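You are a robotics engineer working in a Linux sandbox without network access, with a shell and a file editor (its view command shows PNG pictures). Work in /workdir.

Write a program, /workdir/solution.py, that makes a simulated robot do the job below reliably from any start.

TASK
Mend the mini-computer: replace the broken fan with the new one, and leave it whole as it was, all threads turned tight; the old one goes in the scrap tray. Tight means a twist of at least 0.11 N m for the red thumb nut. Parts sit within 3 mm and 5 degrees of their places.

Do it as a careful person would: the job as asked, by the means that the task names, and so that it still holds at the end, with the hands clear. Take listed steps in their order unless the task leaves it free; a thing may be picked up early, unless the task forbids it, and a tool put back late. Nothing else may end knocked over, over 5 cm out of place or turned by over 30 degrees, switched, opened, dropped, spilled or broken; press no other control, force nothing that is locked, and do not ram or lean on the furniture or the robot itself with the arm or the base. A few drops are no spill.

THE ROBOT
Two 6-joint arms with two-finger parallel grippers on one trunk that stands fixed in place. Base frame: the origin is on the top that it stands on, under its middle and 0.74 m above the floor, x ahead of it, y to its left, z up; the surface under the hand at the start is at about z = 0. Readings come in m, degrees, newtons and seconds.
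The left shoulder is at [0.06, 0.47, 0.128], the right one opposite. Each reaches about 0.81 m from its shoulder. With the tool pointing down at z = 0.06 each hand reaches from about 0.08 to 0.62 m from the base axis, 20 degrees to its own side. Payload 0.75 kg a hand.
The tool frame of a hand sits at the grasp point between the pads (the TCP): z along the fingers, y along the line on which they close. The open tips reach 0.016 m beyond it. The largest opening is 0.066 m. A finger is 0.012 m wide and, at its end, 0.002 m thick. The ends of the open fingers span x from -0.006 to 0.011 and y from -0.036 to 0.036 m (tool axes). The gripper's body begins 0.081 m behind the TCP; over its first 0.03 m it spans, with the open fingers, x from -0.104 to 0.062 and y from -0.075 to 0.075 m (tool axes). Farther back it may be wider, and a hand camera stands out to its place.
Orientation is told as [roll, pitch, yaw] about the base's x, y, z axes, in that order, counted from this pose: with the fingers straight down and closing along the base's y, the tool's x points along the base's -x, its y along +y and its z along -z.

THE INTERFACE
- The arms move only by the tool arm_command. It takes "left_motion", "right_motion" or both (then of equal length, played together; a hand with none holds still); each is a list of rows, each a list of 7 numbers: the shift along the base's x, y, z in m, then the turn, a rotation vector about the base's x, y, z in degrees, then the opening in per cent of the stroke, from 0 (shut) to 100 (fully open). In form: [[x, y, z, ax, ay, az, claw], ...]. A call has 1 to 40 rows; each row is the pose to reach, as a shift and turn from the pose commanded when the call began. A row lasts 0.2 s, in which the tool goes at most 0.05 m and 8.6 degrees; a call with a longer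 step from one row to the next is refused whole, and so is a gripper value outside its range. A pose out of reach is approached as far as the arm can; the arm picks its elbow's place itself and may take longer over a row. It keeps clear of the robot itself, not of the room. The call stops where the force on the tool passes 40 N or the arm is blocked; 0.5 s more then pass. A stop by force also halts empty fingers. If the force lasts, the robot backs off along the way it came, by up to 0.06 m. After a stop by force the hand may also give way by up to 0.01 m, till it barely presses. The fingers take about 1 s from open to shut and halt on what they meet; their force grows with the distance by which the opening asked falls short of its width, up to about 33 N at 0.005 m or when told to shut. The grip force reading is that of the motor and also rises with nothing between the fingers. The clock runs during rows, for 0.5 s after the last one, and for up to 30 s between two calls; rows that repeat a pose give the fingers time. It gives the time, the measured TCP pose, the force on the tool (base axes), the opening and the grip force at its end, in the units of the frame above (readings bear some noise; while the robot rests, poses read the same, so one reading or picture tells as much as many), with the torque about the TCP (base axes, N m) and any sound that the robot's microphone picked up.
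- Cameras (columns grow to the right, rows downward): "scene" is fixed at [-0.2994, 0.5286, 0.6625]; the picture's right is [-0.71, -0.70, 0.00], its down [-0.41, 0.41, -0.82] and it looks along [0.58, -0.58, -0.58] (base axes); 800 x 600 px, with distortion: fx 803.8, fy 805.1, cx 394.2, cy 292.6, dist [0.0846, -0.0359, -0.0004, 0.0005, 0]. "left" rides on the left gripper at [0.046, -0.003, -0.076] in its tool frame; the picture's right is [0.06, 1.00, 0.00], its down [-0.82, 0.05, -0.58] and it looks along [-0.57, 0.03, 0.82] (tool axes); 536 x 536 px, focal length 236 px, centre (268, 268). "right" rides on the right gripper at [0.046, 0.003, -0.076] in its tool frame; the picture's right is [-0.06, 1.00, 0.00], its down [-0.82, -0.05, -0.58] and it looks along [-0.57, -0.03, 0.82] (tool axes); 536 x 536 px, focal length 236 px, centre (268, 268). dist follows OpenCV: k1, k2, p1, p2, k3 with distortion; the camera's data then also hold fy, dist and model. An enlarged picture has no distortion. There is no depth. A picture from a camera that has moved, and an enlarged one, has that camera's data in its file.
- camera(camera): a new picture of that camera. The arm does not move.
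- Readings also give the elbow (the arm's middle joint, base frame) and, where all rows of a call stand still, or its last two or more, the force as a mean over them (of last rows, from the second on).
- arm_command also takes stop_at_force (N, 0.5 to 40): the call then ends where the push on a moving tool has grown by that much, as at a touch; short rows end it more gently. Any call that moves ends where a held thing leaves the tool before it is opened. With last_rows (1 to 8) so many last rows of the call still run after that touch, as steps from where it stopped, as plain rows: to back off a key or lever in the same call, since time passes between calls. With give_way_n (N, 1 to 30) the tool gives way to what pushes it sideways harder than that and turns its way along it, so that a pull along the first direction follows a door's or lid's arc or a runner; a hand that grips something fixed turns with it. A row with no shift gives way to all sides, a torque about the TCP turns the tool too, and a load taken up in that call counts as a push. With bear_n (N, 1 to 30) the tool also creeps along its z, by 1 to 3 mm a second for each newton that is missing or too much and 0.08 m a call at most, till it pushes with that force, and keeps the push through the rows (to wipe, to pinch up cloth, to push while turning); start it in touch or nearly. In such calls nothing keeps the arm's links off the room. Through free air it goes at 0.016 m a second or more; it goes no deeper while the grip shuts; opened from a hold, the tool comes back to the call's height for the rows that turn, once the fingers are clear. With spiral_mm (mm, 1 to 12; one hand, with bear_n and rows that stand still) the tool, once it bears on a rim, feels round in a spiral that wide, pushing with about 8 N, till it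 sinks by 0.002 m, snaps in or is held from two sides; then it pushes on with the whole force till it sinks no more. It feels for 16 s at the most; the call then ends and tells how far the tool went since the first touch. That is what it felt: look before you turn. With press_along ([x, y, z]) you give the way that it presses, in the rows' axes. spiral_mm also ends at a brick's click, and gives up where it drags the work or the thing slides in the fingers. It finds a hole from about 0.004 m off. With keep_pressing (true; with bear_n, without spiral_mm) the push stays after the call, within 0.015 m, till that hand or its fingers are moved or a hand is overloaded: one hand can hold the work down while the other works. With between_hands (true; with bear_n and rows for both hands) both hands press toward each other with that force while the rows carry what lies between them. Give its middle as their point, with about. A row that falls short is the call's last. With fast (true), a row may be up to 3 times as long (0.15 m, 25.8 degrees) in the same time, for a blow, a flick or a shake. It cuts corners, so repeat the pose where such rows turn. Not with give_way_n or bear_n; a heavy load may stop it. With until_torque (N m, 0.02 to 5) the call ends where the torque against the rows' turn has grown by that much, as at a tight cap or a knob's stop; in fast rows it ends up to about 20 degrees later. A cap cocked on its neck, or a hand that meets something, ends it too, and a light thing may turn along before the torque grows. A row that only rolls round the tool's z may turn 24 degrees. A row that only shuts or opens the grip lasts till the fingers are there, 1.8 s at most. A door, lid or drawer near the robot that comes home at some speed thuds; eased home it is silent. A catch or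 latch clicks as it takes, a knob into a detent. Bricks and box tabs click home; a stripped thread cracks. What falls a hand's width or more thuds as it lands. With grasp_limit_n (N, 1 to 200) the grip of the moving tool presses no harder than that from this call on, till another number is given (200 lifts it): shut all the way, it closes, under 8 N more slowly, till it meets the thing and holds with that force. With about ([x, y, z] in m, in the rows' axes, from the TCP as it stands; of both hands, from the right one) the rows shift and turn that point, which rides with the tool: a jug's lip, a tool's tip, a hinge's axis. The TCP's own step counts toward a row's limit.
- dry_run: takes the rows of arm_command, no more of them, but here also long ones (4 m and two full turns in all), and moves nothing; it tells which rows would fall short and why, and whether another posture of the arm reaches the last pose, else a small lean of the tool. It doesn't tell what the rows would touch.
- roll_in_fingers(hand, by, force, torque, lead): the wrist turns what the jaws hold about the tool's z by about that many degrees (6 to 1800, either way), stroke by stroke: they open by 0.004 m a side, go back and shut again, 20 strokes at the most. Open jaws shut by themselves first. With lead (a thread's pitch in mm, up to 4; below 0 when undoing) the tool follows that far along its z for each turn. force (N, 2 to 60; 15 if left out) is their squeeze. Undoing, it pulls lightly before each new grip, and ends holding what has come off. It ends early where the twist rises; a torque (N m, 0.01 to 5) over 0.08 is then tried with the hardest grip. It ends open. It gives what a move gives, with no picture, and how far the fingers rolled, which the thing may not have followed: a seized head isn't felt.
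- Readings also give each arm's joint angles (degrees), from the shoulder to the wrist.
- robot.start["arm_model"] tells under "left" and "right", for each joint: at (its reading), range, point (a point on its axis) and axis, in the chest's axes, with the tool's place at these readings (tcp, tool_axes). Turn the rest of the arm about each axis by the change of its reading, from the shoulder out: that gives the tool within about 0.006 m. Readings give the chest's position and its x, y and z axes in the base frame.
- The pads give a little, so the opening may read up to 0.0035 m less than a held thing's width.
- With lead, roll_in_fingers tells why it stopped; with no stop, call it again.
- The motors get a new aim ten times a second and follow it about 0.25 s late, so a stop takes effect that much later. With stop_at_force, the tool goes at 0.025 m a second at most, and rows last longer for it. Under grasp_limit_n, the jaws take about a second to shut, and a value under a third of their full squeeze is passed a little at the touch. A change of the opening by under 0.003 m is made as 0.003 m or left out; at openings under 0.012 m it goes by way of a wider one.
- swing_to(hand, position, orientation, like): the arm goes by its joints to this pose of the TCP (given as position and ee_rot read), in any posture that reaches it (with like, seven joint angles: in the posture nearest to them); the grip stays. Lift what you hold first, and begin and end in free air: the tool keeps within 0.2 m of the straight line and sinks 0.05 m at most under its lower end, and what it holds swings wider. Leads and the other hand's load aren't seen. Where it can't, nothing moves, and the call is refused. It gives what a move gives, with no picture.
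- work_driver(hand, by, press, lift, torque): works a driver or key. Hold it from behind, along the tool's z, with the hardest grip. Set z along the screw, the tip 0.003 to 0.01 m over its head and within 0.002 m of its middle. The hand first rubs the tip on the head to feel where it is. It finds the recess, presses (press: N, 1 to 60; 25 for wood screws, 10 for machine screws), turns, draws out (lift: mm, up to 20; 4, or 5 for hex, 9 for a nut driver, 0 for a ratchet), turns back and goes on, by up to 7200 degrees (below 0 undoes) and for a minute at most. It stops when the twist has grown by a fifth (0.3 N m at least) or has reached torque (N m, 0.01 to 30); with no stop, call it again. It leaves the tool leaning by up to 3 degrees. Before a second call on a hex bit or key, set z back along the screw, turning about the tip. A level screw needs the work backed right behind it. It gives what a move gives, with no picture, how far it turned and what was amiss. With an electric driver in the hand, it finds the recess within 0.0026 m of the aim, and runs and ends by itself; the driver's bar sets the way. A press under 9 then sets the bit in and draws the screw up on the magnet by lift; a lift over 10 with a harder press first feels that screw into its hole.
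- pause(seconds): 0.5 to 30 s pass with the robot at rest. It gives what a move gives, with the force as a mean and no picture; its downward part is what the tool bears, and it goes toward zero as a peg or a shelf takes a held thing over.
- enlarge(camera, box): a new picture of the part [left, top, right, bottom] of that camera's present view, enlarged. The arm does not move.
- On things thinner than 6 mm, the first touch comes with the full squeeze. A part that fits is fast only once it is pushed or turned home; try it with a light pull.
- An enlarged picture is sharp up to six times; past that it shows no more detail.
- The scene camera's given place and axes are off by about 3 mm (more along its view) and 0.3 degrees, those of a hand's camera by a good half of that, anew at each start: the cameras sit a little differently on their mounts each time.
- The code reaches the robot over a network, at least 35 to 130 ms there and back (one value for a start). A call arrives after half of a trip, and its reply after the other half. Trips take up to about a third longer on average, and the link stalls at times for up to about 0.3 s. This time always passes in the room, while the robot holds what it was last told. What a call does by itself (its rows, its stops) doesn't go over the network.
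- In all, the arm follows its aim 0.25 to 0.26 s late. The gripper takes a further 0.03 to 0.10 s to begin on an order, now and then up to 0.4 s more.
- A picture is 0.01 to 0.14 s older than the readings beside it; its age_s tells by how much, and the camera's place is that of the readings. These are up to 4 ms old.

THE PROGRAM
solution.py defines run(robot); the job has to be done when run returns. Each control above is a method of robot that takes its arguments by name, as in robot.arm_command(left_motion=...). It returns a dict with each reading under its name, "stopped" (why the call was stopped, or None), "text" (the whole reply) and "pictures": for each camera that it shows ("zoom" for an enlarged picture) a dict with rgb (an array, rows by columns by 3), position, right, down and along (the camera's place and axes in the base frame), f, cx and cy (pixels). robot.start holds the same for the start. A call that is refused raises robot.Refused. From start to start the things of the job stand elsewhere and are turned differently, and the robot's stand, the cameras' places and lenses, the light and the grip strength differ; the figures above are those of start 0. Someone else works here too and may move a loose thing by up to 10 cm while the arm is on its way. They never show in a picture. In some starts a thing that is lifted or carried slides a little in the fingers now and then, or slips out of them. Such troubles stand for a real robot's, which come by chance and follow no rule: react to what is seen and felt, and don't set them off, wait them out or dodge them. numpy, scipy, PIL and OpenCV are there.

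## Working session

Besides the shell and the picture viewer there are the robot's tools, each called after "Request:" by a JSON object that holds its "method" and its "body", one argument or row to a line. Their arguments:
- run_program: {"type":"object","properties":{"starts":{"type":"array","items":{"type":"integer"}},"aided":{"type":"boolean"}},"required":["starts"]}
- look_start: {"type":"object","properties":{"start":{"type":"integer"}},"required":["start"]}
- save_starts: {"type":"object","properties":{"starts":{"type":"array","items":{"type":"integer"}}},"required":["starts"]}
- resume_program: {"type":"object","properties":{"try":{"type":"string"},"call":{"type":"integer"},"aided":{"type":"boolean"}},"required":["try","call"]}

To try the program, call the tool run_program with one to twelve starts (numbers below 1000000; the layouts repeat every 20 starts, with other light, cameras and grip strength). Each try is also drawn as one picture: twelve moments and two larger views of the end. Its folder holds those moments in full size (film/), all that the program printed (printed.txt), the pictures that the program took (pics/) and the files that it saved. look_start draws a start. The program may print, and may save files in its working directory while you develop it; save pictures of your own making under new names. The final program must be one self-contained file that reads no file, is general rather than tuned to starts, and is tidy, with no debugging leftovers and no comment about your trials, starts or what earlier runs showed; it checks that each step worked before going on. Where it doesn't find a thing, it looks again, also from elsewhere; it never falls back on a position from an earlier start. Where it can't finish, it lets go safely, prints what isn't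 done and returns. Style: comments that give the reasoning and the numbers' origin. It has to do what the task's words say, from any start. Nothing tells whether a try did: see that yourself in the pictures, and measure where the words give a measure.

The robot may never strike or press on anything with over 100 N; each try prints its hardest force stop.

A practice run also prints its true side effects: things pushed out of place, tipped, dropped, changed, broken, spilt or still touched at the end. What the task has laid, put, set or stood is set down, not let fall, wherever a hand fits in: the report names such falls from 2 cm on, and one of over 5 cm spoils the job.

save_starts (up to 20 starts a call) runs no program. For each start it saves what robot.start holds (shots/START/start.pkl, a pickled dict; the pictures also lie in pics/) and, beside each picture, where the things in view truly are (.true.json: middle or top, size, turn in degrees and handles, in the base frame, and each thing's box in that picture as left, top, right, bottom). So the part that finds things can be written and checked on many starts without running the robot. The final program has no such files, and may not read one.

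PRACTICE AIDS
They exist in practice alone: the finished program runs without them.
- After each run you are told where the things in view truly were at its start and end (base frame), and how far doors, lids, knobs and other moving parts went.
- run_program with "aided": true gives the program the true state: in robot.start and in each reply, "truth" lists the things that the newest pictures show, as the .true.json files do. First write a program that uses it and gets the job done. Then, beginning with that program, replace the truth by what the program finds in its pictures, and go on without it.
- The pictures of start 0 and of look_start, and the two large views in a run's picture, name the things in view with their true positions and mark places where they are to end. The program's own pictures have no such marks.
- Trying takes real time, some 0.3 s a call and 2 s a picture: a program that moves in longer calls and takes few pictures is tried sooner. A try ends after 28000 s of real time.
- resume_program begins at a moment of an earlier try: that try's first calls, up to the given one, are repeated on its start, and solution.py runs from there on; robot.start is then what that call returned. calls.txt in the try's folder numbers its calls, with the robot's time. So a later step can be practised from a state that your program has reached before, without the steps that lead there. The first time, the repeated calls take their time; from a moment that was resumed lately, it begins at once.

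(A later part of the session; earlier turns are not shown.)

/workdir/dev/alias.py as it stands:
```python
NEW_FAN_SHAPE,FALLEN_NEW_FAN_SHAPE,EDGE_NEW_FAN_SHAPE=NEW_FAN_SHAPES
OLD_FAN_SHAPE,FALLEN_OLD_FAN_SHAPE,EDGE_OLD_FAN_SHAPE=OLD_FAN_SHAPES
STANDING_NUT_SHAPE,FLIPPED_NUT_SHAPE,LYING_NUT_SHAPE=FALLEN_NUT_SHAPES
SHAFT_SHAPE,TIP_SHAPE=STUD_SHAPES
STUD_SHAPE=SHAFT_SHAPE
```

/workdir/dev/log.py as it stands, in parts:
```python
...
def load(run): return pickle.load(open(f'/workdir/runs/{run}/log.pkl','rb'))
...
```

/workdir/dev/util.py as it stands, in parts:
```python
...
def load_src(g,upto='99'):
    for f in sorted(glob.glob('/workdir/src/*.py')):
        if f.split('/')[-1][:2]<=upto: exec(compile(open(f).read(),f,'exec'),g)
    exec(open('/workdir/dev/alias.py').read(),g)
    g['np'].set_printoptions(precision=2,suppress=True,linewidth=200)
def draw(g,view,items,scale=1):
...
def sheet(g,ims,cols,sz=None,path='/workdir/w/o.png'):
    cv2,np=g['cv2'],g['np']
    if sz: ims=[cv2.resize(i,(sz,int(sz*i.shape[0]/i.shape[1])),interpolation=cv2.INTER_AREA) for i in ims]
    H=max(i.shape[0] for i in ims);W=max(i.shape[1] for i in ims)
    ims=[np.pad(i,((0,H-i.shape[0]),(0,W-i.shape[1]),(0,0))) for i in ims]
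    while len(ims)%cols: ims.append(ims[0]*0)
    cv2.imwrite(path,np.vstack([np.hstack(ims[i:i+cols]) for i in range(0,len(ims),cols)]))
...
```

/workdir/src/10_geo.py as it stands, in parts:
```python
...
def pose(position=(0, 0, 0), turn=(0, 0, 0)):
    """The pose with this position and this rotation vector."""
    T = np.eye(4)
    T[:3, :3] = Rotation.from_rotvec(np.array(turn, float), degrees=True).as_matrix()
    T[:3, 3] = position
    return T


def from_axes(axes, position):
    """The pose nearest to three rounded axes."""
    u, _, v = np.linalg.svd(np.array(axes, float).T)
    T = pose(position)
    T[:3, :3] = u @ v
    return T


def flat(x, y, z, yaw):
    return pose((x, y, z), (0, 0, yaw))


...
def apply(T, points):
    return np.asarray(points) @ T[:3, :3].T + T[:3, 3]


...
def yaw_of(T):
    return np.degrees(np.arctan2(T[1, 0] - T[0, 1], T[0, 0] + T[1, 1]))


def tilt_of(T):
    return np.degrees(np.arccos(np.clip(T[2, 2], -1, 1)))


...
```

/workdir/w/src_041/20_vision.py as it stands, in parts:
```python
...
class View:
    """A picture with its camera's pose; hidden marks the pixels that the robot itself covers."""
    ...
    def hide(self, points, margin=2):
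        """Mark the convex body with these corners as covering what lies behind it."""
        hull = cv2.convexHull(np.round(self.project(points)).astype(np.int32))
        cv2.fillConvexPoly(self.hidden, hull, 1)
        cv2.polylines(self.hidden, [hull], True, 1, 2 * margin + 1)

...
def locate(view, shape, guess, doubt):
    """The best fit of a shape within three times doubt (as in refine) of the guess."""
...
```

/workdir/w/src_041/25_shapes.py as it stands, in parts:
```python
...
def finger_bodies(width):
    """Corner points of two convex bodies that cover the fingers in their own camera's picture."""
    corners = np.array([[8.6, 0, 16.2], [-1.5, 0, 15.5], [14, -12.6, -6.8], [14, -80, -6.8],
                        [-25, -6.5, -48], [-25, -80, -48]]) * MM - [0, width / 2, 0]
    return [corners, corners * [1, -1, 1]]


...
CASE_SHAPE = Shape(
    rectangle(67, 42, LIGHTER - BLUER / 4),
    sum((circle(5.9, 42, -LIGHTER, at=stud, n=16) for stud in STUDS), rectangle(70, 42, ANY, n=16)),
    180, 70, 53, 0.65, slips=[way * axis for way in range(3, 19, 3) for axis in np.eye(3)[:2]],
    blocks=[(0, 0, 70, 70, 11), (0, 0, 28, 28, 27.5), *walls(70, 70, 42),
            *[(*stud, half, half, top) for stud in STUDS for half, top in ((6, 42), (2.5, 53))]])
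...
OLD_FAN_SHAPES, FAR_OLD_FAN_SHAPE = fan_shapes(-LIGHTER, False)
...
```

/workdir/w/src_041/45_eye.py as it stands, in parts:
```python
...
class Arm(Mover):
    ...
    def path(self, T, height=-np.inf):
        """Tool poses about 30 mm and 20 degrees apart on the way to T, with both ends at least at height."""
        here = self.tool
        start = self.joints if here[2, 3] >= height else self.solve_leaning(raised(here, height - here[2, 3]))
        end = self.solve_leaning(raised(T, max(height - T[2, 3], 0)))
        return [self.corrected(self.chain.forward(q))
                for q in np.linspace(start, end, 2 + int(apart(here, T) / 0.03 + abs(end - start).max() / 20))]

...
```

View /workdir/w/o.png

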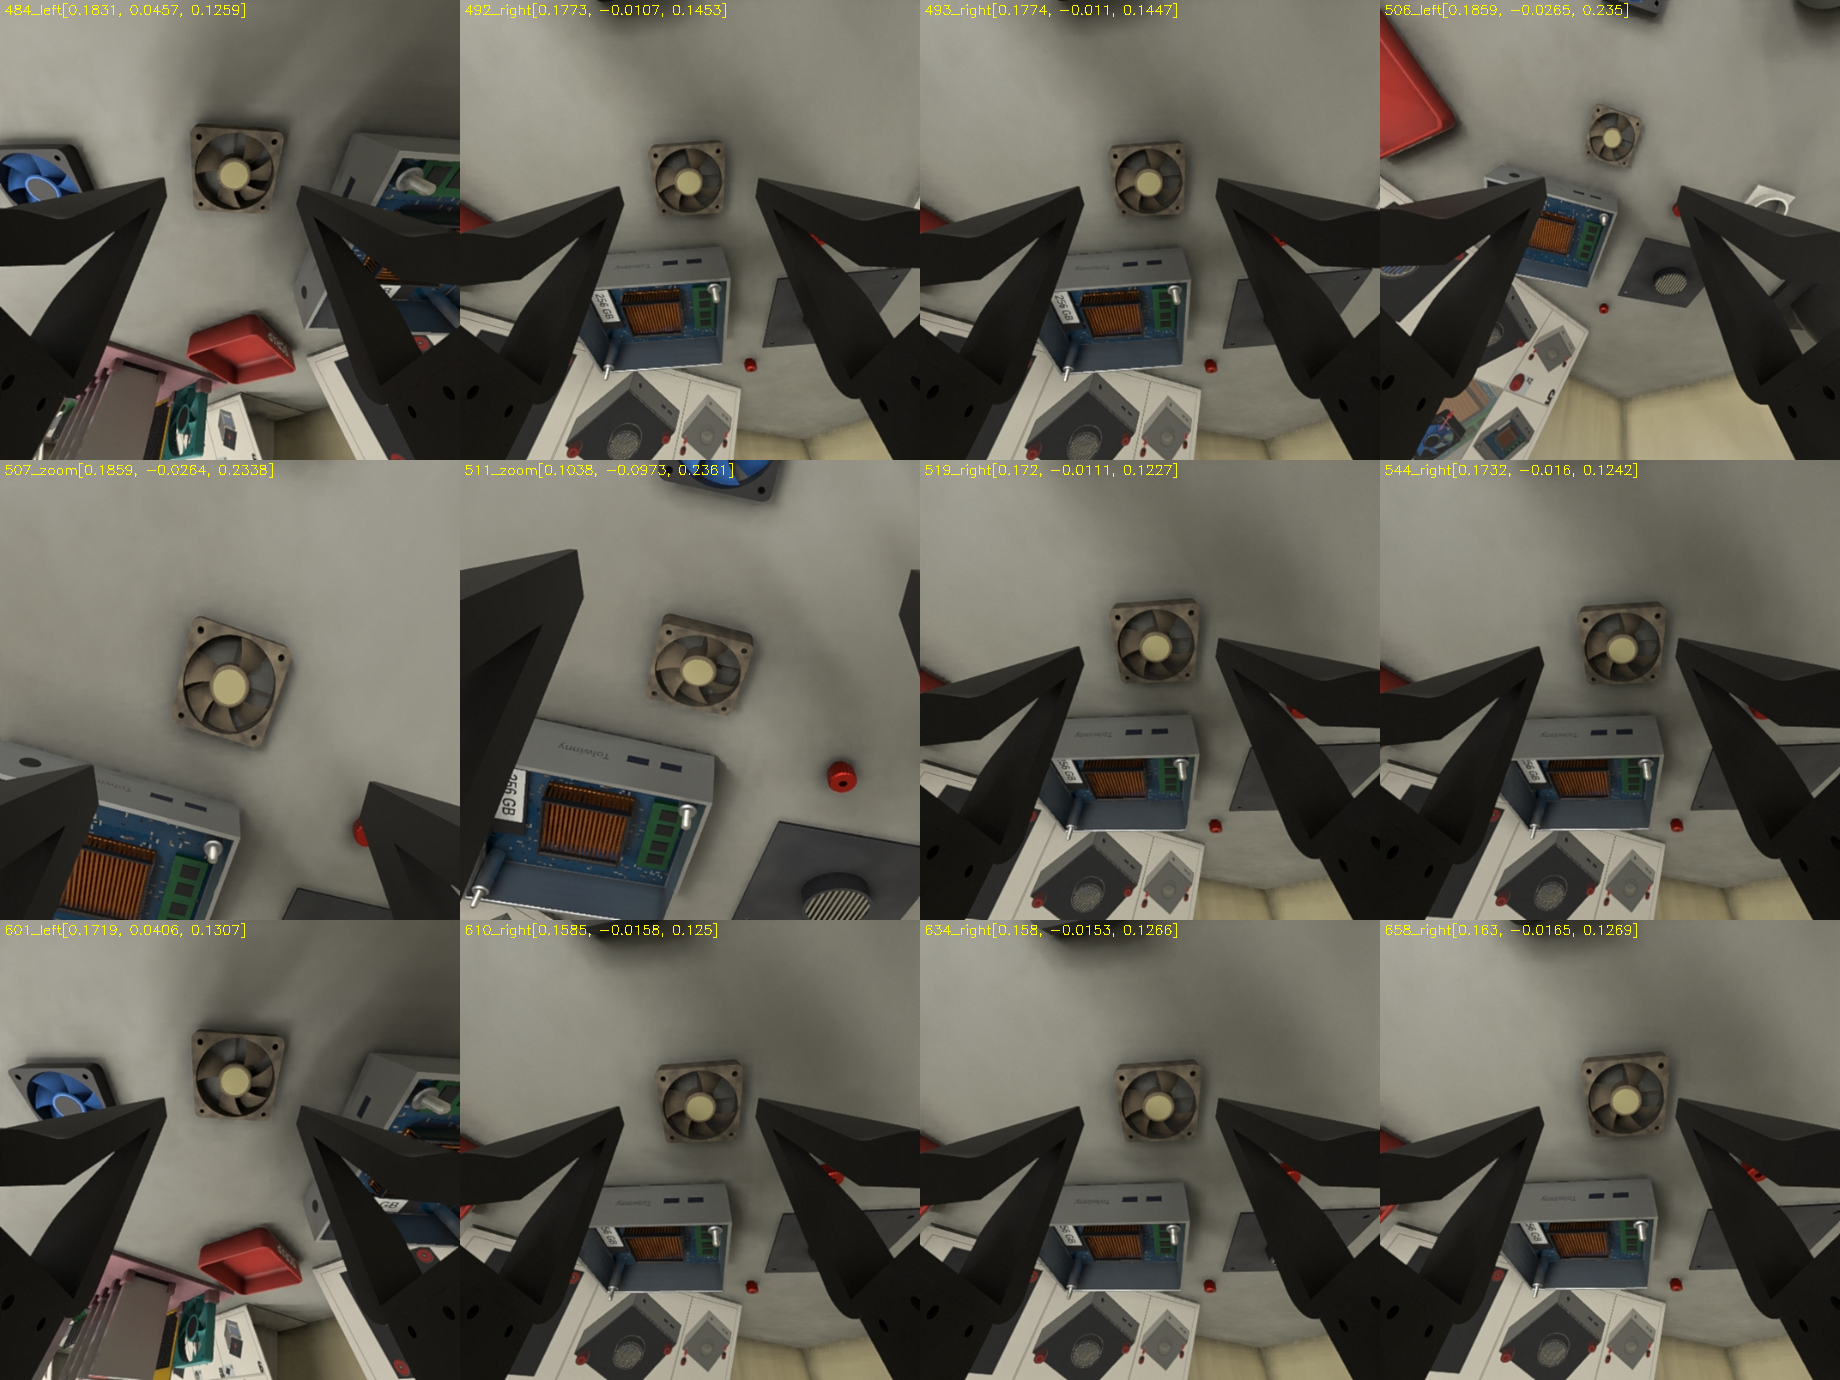

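```bash
cd /workdir; export OMP_NUM_THREADS=1 OPENBLAS_NUM_THREADS=1; cat > w/o517.py <<'EOF'
import sys,time;sys.path.insert(0,'dev')
from util import *
load_src(globals(),'70');G=globals()
P='runs/042_start517/pics/'
def getv(n):
    j=json.load(open(P+n+'.json'));j['rgb']=cv2.imread(P+n+'.png')[:,:,::-1].copy();v=View(j)
    side=n.split('_')[1];s=-1 if side=='left' else 1
    mount=from_axes([[-.06*s,1,0],[-.82,-.05*s,-.58],[-.57,-.03*s,.82]],[.046,.003*s,-.076]);tool=v.pose@inv(mount)
    for b in finger_bodies(.066): v.hide(apply(tool,b))
    return v,tool
def S(f): return '(%.1f %.1f %.1f y%.1f t%.1f) m%.2f s%.2f'%(*(f.pose[:3,3]*1e3),yaw_of(f.pose),tilt_of(f.pose),f.match,f.shown)+' sd'+str((np.sqrt(np.diag(f.spread))*[1e3,1e3,1e3,1,1,1]).round(1))
if __name__=='__main__':
  ims=[]
  for n in ['492_right','519_right','610_right']:
    v,tool=getv(n);print(n,tool[:3,3])
    for dx,dy in((0,0),(.008,0),(0,.008),(-.008,0),(0,-.008)):
        f=locate(v,CASE_SHAPE,flat(.355+dx,.064+dy,0,-53),np.array([.008,.008,.012,3.5,3.5,3]));print('  case',S(f))
        if dx==dy==0: f0=f
    g=locate(v,OLD_FAN_SHAPES[0],flat(.225,.015,0,-52),np.array([.012,.012,.012,2,2,5]));print('  fan',S(g))
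    ims.append(draw(G,v,[(CASE_SHAPE.edges,f0.pose),(OLD_FAN_SHAPES[0].edges,g.pose)],1.2))
  sheet(G,ims,3)
EOF
python3 w/o517.py
```

```text
492_right [0.22 0.01 0.07]
  case (369.6 77.0 -6.3 y-53.3 t4.9) m0.64 s0.87 sd[0.5 0.4 0.3 0.1 0.2 0.2]
  case (369.6 77.0 -6.3 y-53.3 t4.9) m0.64 s0.87 sd[0.5 0.4 0.3 0.1 0.2 0.2]
  case (369.6 77.0 -6.3 y-53.3 t4.9) m0.64 s0.87 sd[0.5 0.4 0.3 0.1 0.2 0.2]
  case (369.6 77.0 -6.3 y-53.3 t4.9) m0.64 s0.87 sd[0.5 0.4 0.3 0.1 0.2 0.2]
  case (369.6 77.0 -6.3 y-53.3 t4.9) m0.64 s0.87 sd[0.5 0.4 0.3 0.1 0.2 0.2]
  fan (223.6 18.6 -2.0 y-52.5 t2.3) m0.85 s1.00 sd[0.2 0.2 0.4 0.7 0.6 0.2]
519_right [0.22 0.01 0.05]
  case (358.3 69.4 2.3 y-52.8 t2.8) m0.71 s0.84 sd[0.5 0.4 0.2 0.1 0.1 0.1]
  case (358.3 69.4 2.3 y-52.8 t2.8) m0.71 s0.84 sd[0.5 0.4 0.2 0.1 0.1 0.1]
  case (358.3 69.4 2.3 y-52.8 t2.8) m0.71 s0.84 sd[0.5 0.4 0.2 0.1 0.1 0.1]
  case (358.3 69.4 2.2 y-52.8 t2.8) m0.72 s0.85 sd[0.5 0.4 0.2 0.1 0.1 0.1]
  case (358.3 69.4 2.3 y-52.8 t2.8) m0.71 s0.84 sd[0.5 0.4 0.2 0.1 0.1 0.1]
  fan (222.5 19.6 -1.4 y-52.3 t2.8) m0.92 s1.00 sd[0.2 0.1 0.3 0.5 0.4 0.2]
610_right [0.2  0.01 0.05]
  case (386.2 66.4 -3.0 y-44.6 t2.9) m0.49 s0.83 sd[1.2 0.5 0.5 0.1 0.2 0.2]
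  case (386.2 66.4 -3.0 y-44.6 t2.9) m0.49 s0.83 sd[1.2 0.5 0.5 0.1 0.2 0.2]
  case (378.2 86.6 -4.2 y-52.6 t2.8) m0.54 s0.94 sd[0.5 0.4 0.2 0.1 0.1 0.1]
  case (355.1 66.6 5.1 y-52.5 t2.5) m0.77 s0.86 sd[0.4 0.3 0.2 0.1 0.1 0.1]
  case (386.2 66.4 -3.0 y-44.6 t2.9) m0.49 s0.83 sd[1.2 0.5 0.5 0.1 0.2 0.2]
  fan (209.2 18.0 -1.2 y-52.1 t2.6) m0.86 s1.00 sd[0.2 0.1 0.3 0.5 0.4 0.2]
```

View /workdir/w/o.png

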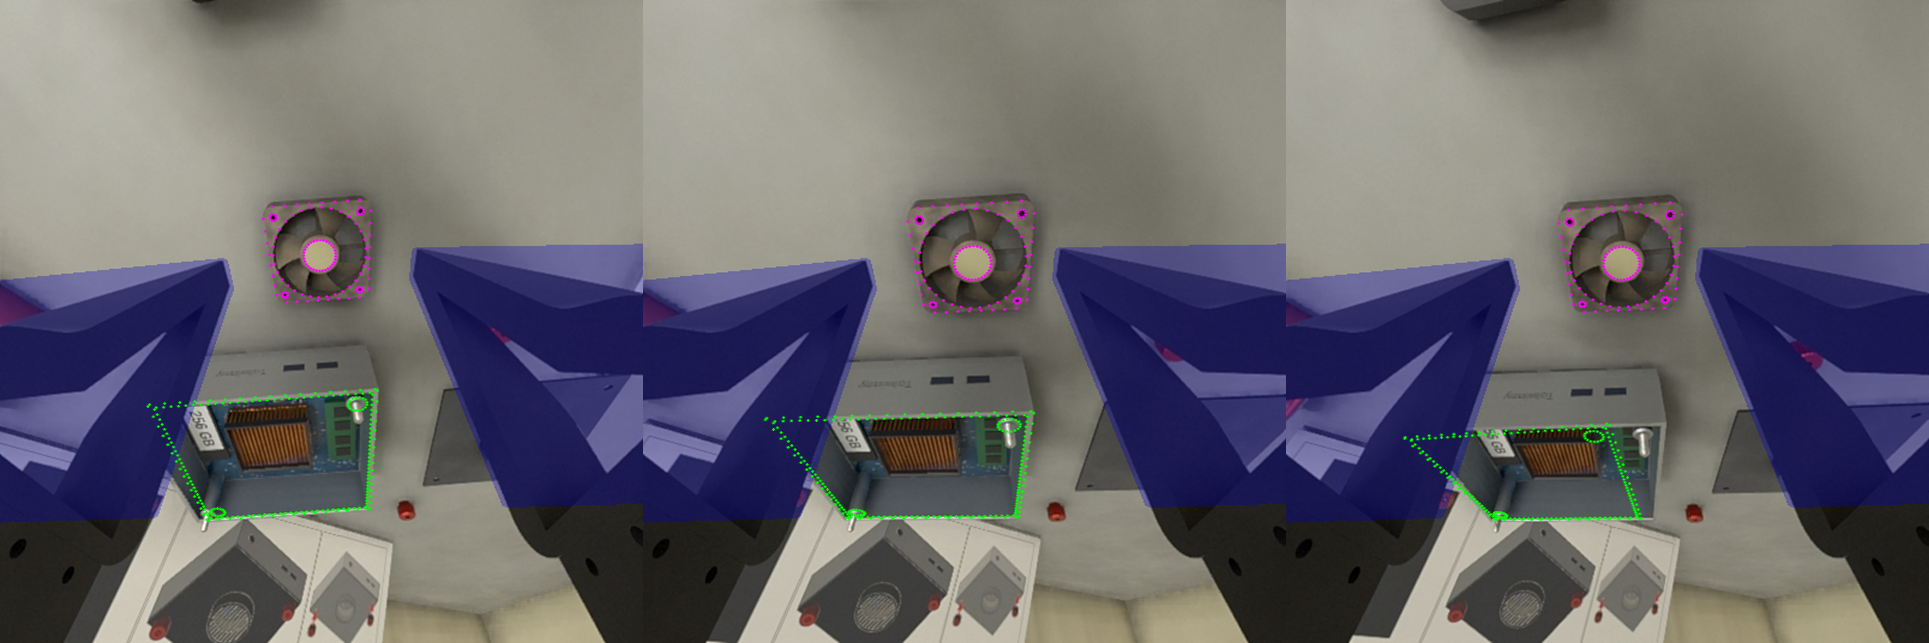

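```bash
cd /workdir; cmp solution.py w/solution_041.py && echo same; wc -l solution.py src/*.py dev/src/*.py 2>/dev/null; ls
```

```text
same
  2203 solution.py
   112 src/10_geo.py
   368 src/20_vision.py
   193 src/25_shapes.py
    49 src/30_kin.py
   154 src/40_arm.py
   206 src/45_eye.py
   275 src/50_bench.py
   265 src/55_look.py
   301 src/60_handling.py
   280 src/70_job.py
  4406 total
__pycache__
dev
pics
runs
shots
solution.py
src
start0
w
```

```bash
cd /workdir; f=$(ls src/55_look.py dev/src/55_look.py 2>/dev/null); cat $f
```

```text
# ---------------------------------------------------------------- finding the things

def bare_cells(view):
    """The cells that show as bare bench: the largest patch of the picture without any edge, and
    other large ones of its colour. What is seen at under 23 degrees is left out."""
    light = np.log(cv2.GaussianBlur(view.smooth, (0, 0), 1.2))
    steep = np.hypot(*(cv2.Sobel(light.mean(-1), -1, *d) / 8 for d in ((1, 0), (0, 1))))
    even = cv2.erode(np.uint8((steep < 0.016) & (view.hidden == 0)), np.ones((3, 3)))
    k, seen = view.index(view.project(CELLS))
    seen &= norm(CELLS - view.pose[:3, 3], axis=-1) < 2.6 * view.pose[2, 3]
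    patch = cv2.connectedComponents(even, connectivity=4)[1].ravel()[k] * seen
    size = np.r_[0, np.bincount(patch.ravel())[1:]]
    colour = light.reshape(-1, 3)[k]
    off = colour - np.median(colour[patch == size.argmax()], axis=0)
    as_light = abs(np.bincount(patch.ravel(), off.mean(-1).ravel())) < 0.2 * size
    return (as_light & (size > 200))[patch] & (np.ptp(off, axis=-1) < 0.12)


def box_round(view, point, radius):
    """The square of a picture that shows all within radius of a point."""
    half = min(radius / view.pixel_size(point), view.size[0] / 2)
    middle = np.clip(view.project(point), half, view.size - half)
    return [int(v) for v in (*(middle - half), *(middle + half))]


class Sight(Bench):
    """Finds the things, and keeps their poses up to date."""

    def landmark(self, thing):
        """The thing whose fit tells best where this one is."""
        if self.case in (thing, thing.on):
            return self.lid if self.lid.on else self.case
        return thing

    def without_twin(self, view, thing):
        """The view with what could be taken for a thing hidden: the other nut, or the lid for the case."""
        for nut in self.nuts:
            if thing in self.nuts and nut is not thing and not nut.lost:
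                view.hide(apply(nut.pose, nut.shape.body * [1.3, 1.3, 1]))
        if thing is self.case and not self.lid.lost and self.lid.pose[2, 3] == 0:
            view.hide(apply(self.lid.pose, self.lid.shape.body * [1.1, 1.1, 1]))
        return view

    def chart(self, *views):
        """Add these views to the map, and give the cells that they show bare. Gaps under 35 mm
        wide are the shadows and rims of known things."""
        bare = np.any([bare_cells(view) for view in views], axis=0)
        self.ever_bare |= bare
        unknown = np.uint8(~self.ever_bare & (self.ground(CELLS, 0.03) == 0))
        self.strange = depth_in(cv2.morphologyEx(unknown, cv2.MORPH_OPEN, np.ones((7, 7))) > 0)
        return bare

    def without_clutter(self, view, thing):
        """The view with all hidden that is far from bare bench, for the leaflet has pictures of the parts."""
        view = copy.copy(view)
        view.blurred = {}
        view.hidden = view.hidden | (at_cells(self.strange, view.bench_points()) > thing.shape.radius + 0.015)
        return self.without_twin(view, thing)

    def survey(self):
        """With both hands out of the way, map the bare bench and find what is lost."""
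        for arm in self.arms:
            self.go_home(arm)
        scene = View(self.link.call("camera", camera="scene")["pictures"]["scene"])
        for arm in self.arms:
            arm.hide_in(scene)
        bare = self.chart(scene, *(arm.view() for arm in self.arms))
        self.bare = cv2.morphologyEx(np.uint8(bare), cv2.MORPH_CLOSE, np.ones((3, 3))) > 0
        for thing in self.things:
            if thing.lost:
                thing.searches += 1
                places = [thing.pose] if isinstance(thing, Part) and thing.was_seen else []
                if thing in self.nuts:
                    places += self.red_spots(thing, scene)[:3]
                if not any(self.hunt(thing, place) for place in places):
                    self.find(thing, scene)
                    if thing in self.nuts:
                        # From afar, a nut looks the same on either end.
                        self.hunt(thing, thing.pose)
                self.chart(scene)

    def red_spots(self, nut, scene):
        """A nut may roll far, but stands out by its colour. Gives the places where the scene picture
        shows a red spot of about its size, first those that are near and on the open bench."""
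        view = self.without_clutter(scene, nut)
        for thing in self.things:
            if not thing.lost:
                view.hide(apply(thing.pose, thing.shape.body))
        red = np.uint8(view.smooth[..., 0] > 1.6 * view.smooth[..., 1])
        _, _, sizes, middles = cv2.connectedComponentsWithStats(red)
        k, seen = view.index(middles[1:])
        points = view.bench_points().reshape(-1, 3)[k[seen]]
        places = [pose(point) for point, area in zip(points, sizes[1:, cv2.CC_STAT_AREA][seen])
                  if 0.5 < np.sqrt(area) * view.pixel_size(point) / nut.width < 1.5]
        return sorted((T for T in places if apart(T, nut.pose) < 0.4),
                      key=lambda T: apart(T, nut.pose) + 10 * max(at_cells(self.strange, T[:3, 3]), 0))

    def find(self, thing, scene):
        """Search all the work area for a thing that lies level: in the scene picture, then from
        the hands at several places. The scene picture, which may mislead, is left out every other time."""
        mark = self.landmark(thing)
        shape = {self.new_fan: FAR_NEW_FAN_SHAPE, self.old_fan: FAR_OLD_FAN_SHAPE, self.duct: DUCT_SHAPE,
                 **dict.fromkeys(self.nuts, FALLEN_NUT_SHAPES[0])}.get(mark, mark.shape)
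        if mark is self.lid and all(nut.on for nut in self.nuts):
            shape = SHUT_SHAPE
        height = mark.pose[2, 3] if mark.on else 0
        # Once the case is known, its two diagonals mustn't be mixed up.
        turn = 12 if self.case in (mark, mark.on) and not all(nut.on for nut in self.nuts) else 90
        places = [None] * (thing.searches % 2) + [(0.25, 0.2), (0.38, 0.25), (0.2, 0.05), (0.36, 0.05),
                                                  (0.2, -0.1), (0.36, -0.12), (0.25, 0.38)]
        for place in places:
            guess = flat(*(place or (0.28, 0.06)), height, yaw_of(mark.pose))
            view, doubt = scene, [0.12, 0.12, 3 * MM, 0.4, 0.4, turn]
            if place:
                arm = self.nearest_arm(guess)
                self.clear_for(arm)
                arm.set_fingers(STROKE)
                self.travel(arm, flat(*place, CRUISE, 0) @ FINGERS_DOWN)
                view, doubt = arm.view(), arm.doubt(guess, 0.06, turn)
                self.chart(view)
            fit = locate(self.without_clutter(view, thing), shape, guess, doubt)
            if fit.match > 0.9 * shape.sure and fit.shown > 0.6:
                mark.seen_at(levelled(fit.pose, height))
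                return
        raise Missing(thing, "is nowhere to be seen")

    def hunt(self, part, place):
        """Search for a part in any pose round a place: from above, then from all sides. Gives
        whether it was found."""
        arm, (x, y) = self.arms[0] if self.arms[0].reaches(place) else self.nearest_arm(place), place[:2, 3]
        point, radius = np.array([x, y, 0.03]), 0.1 if part.searches % 3 else 0.16
        self.clear_for(arm)
        arm.set_fingers(STROKE)
        # The camera looks under the gripper's body, so from the side that body is toward the part.
        above, aside = ([flat(x, y, 0.16, yaw + 50 * part.searches) @ FINGERS_DOWN @ pose((off, 0, 0))
                         for yaw in (0, 180, 90, 270)] for off in (0, 0.12))
        poses = [[arm.within(T, REACH - 0.035) for T in group] for group in (above, aside)]
        above, aside = ([T for T in group if self.awkwardness(arm, T, part) < 4] for group in poses)
        # From above, a nut looks the same on either end.
        above = above if part.shape.period or not aside else []
        # The views are kept in the case's frame, since the arm's sideways error differs between them.
        views, guesses, scores = [], [(part.shapes[1], part.seat)], [0]
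        for T in above[:1] + aside + above[1:2]:
            self.travel(arm, T)
            view = arm.view()
            self.level(arm, view)
            self.chart(view)
            view = self.without_clutter(arm.view(box_round(view, point, radius + part.shape.radius / 2)), part)
            view.pose = inv(self.case.pose) @ view.pose
            views.append(view)
            for shape in part.shapes[1:]:
                fit = locate_askew(view, shape, apply(inv(self.case.pose), point), radius)
                if fit.match > shape.least and -0.015 < apply(fit.pose, shape.body)[:, 2].min() < 0.065:
                    guesses.append((shape, fit.pose))
            scores, found = max((support(views, *guess) for guess in guesses), key=lambda pair: pair[0].sum())
            if len(views) > 1 and scores[1] > 1.1:
                break
        if np.mean(scores[:2]) < 0.9:
            return False
        self.note(part, max((self.case.pose @ found @ spun(yaw) for yaw in range(0, 360, part.shape.period or 360)),
                            key=lambda T: np.sum((T * part.pose)[:3, :3])))
        return True

    def nearest_seat(self, part, T):
        """The place on its thread that is nearest to a part at T, in the case's frame."""
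        return raised(part.seat, np.clip(T[2, 3] - part.seat[2, 3], -part.thread, 0))

    def misfit(self, part, T):
        """How far a part at T is from its seat, in shares of the 3 mm and 5 degrees allowed."""
        miss = gap(self.case.pose @ self.nearest_seat(part, T), T)
        shares = [norm(miss[:2]) / (3 * MM), abs(miss[2]) / (3 * MM), tilt_of(T) / 5]
        if part not in self.nuts:
            # Caught on the 4 mm rim of its seat, a flat part is tilted by only 4 degrees, so less is allowed.
            shares += [abs(miss[2]) / (2.5 * MM), tilt_of(T) / 2.5, abs(wrap(miss[5], part.shape.period)) / 5]
        return max(shares)

    def note(self, part, T):
        """Take a part to lie at T: in its seat, scrapped, flat on the bench, or askew."""
        in_tray = inv(self.tray.pose) @ T
        # A nut that has just fallen on to its stud jams when it is turned, so it has to be lifted off first.
        if self.misfit(part, T) < 1 and (part.askew or part not in self.nuts):
            part.lay(self.nearest_seat(part, T), self.case)
        elif part is self.old_fan and (abs(apply(in_tray, part.shape.body)) < TRAY_SPACE).all():
            part.lay(in_tray, self.tray)
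        elif tilt_of(T) < 7 and abs(T[2, 3]) < 8 * MM and not self.ground(T[:3, 3], 0, part):
            part.lay(levelled(T, 0))
        else:
            part.lay(T, askew=True)

    def level(self, arm, view):
        """Correct the arm's error by the case or the tray, if one of them is well in view."""
        for large in (self.landmark(self.case), self.tray):
            fit = locate(view, large.shape, large.pose, arm.doubt(large.pose, 8 * MM, 3))
            if fit.match > large.shape.least and fit.shown > 0.55:
                before = self.case.pose
                large.seen_at(arm.level_by(view, fit, large.pose[2, 3]))
                # What lies askew was measured from the case, and is seen off by as much.
                for thing in self.things:
                    if thing.askew:
                        thing.local = self.case.pose @ inv(before) @ thing.local
                break

    def give_up_on(self, arm, thing):
        """A thing doesn't show in its place. Either it has left the case, or the case has moved."""
        if thing.on is self.case and thing is not self.landmark(self.case):
            before = self.case.pose
            self.look(arm, self.case, 4 * MM)
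            if apart(before, self.case.pose) < 8 * MM:
                thing.lay(thing.pose, askew=True)
                thing.fast = False
        raise Missing(thing.on or thing)

    def look(self, arm, thing, shift=2 * MM, mark=None):
        """Correct a thing's pose, and the arm's error, by a picture from where the hand is."""
        mark = mark or self.landmark(thing)
        shape = mark.shape
        # A small thing's own fit is too poor in tilt, so a large one nearby has to give it.
        small = shape.radius < 0.05
        if mark.askew or small and mark not in self.nuts and arm.doubt(mark.pose, 0, 0)[3] > 1:
            self.level(arm, arm.view())
        view = self.without_twin(arm.view(CLOSE_UP if mark in self.nuts else None), mark)
        if mark.askew:
            # A nut has only a few ways to rest, so its slant is known better than a picture tells it.
            slant = 1000 * shift if shape.period else 1.5
            fit = locate(view, shape, mark.pose, np.array([shift] * 3 + [slant, slant, 1000 * shift]))
            if fit.match < shape.sure:
                # Its pose came from several pictures, so another one has to fit this one clearly better.
                other = max((locate_askew(view, fallen, mark.pose[:3, 3], 0.03) for fallen in mark.shapes[1:]),
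                            key=Fit.worth)
                fit = other if other.worth() > 1.55 * fit.worth() and other.match > shape.sure else fit
        else:
            steady = np.where(small, [1, 1, 1, 0.1, 0.1, 1], 1)
            fit = locate(view, shape, mark.pose, arm.doubt(mark.pose, shift, 2 + 300 * shift) * steady)
            if fit.match < shape.sure:
                # Someone may have moved it by up to 0.1 m.
                far = locate(view, shape, mark.pose, [0.04, 0.04, 4 * MM, 2.5, 2.5, 12] * steady)
                if far.shown > 0.3 and far.match > (shape.sure if far.shown > 0.55 else 0.93):
                    fit = far
        # Little shows of the case past the lid or from over a stud, and a fallen thing is partly in shade.
        poor = 0.75 if mark.askew or arm.load in (self.lid, *self.nuts) else 1
        if fit.match < shape.least * poor or fit.shown < 0.06:
            self.give_up_on(arm, mark)
        if mark.askew:
            mark.lay(fit.pose, askew=True)
        else:
            mark.seen_at(arm.level_by(view, fit, mark.pose[2, 3], tilt=not small))
        return view

    def overlook(self, arm, T):
        """Take a hand, turned as in T, to where its camera sees the whole case, and look."""
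        T = pose(self.case.pose[:3, 3] + 0.15 * UP - T[:3, 3]) @ T @ pose((-0.01, 0, 0))
        self.travel(arm, arm.within(T, REACH - 0.025))
        view = self.look(arm, self.case, 8 * MM)
        self.chart(view)
        return view

    def check_seat(self, part, view):
        """Make sure by this view that a part lies in its seat."""
        fit = locate(view, part.shape, part.pose, np.array([2 * MM, 2 * MM, 2 * MM, 2, 2, 3]))
        if fit.match < part.shape.least or self.misfit(part, fit.pose) > 1:
            part.lay(fit.pose, askew=True)
            part.fast = False
            raise Missing(part, "doesn't lie in its place")
```

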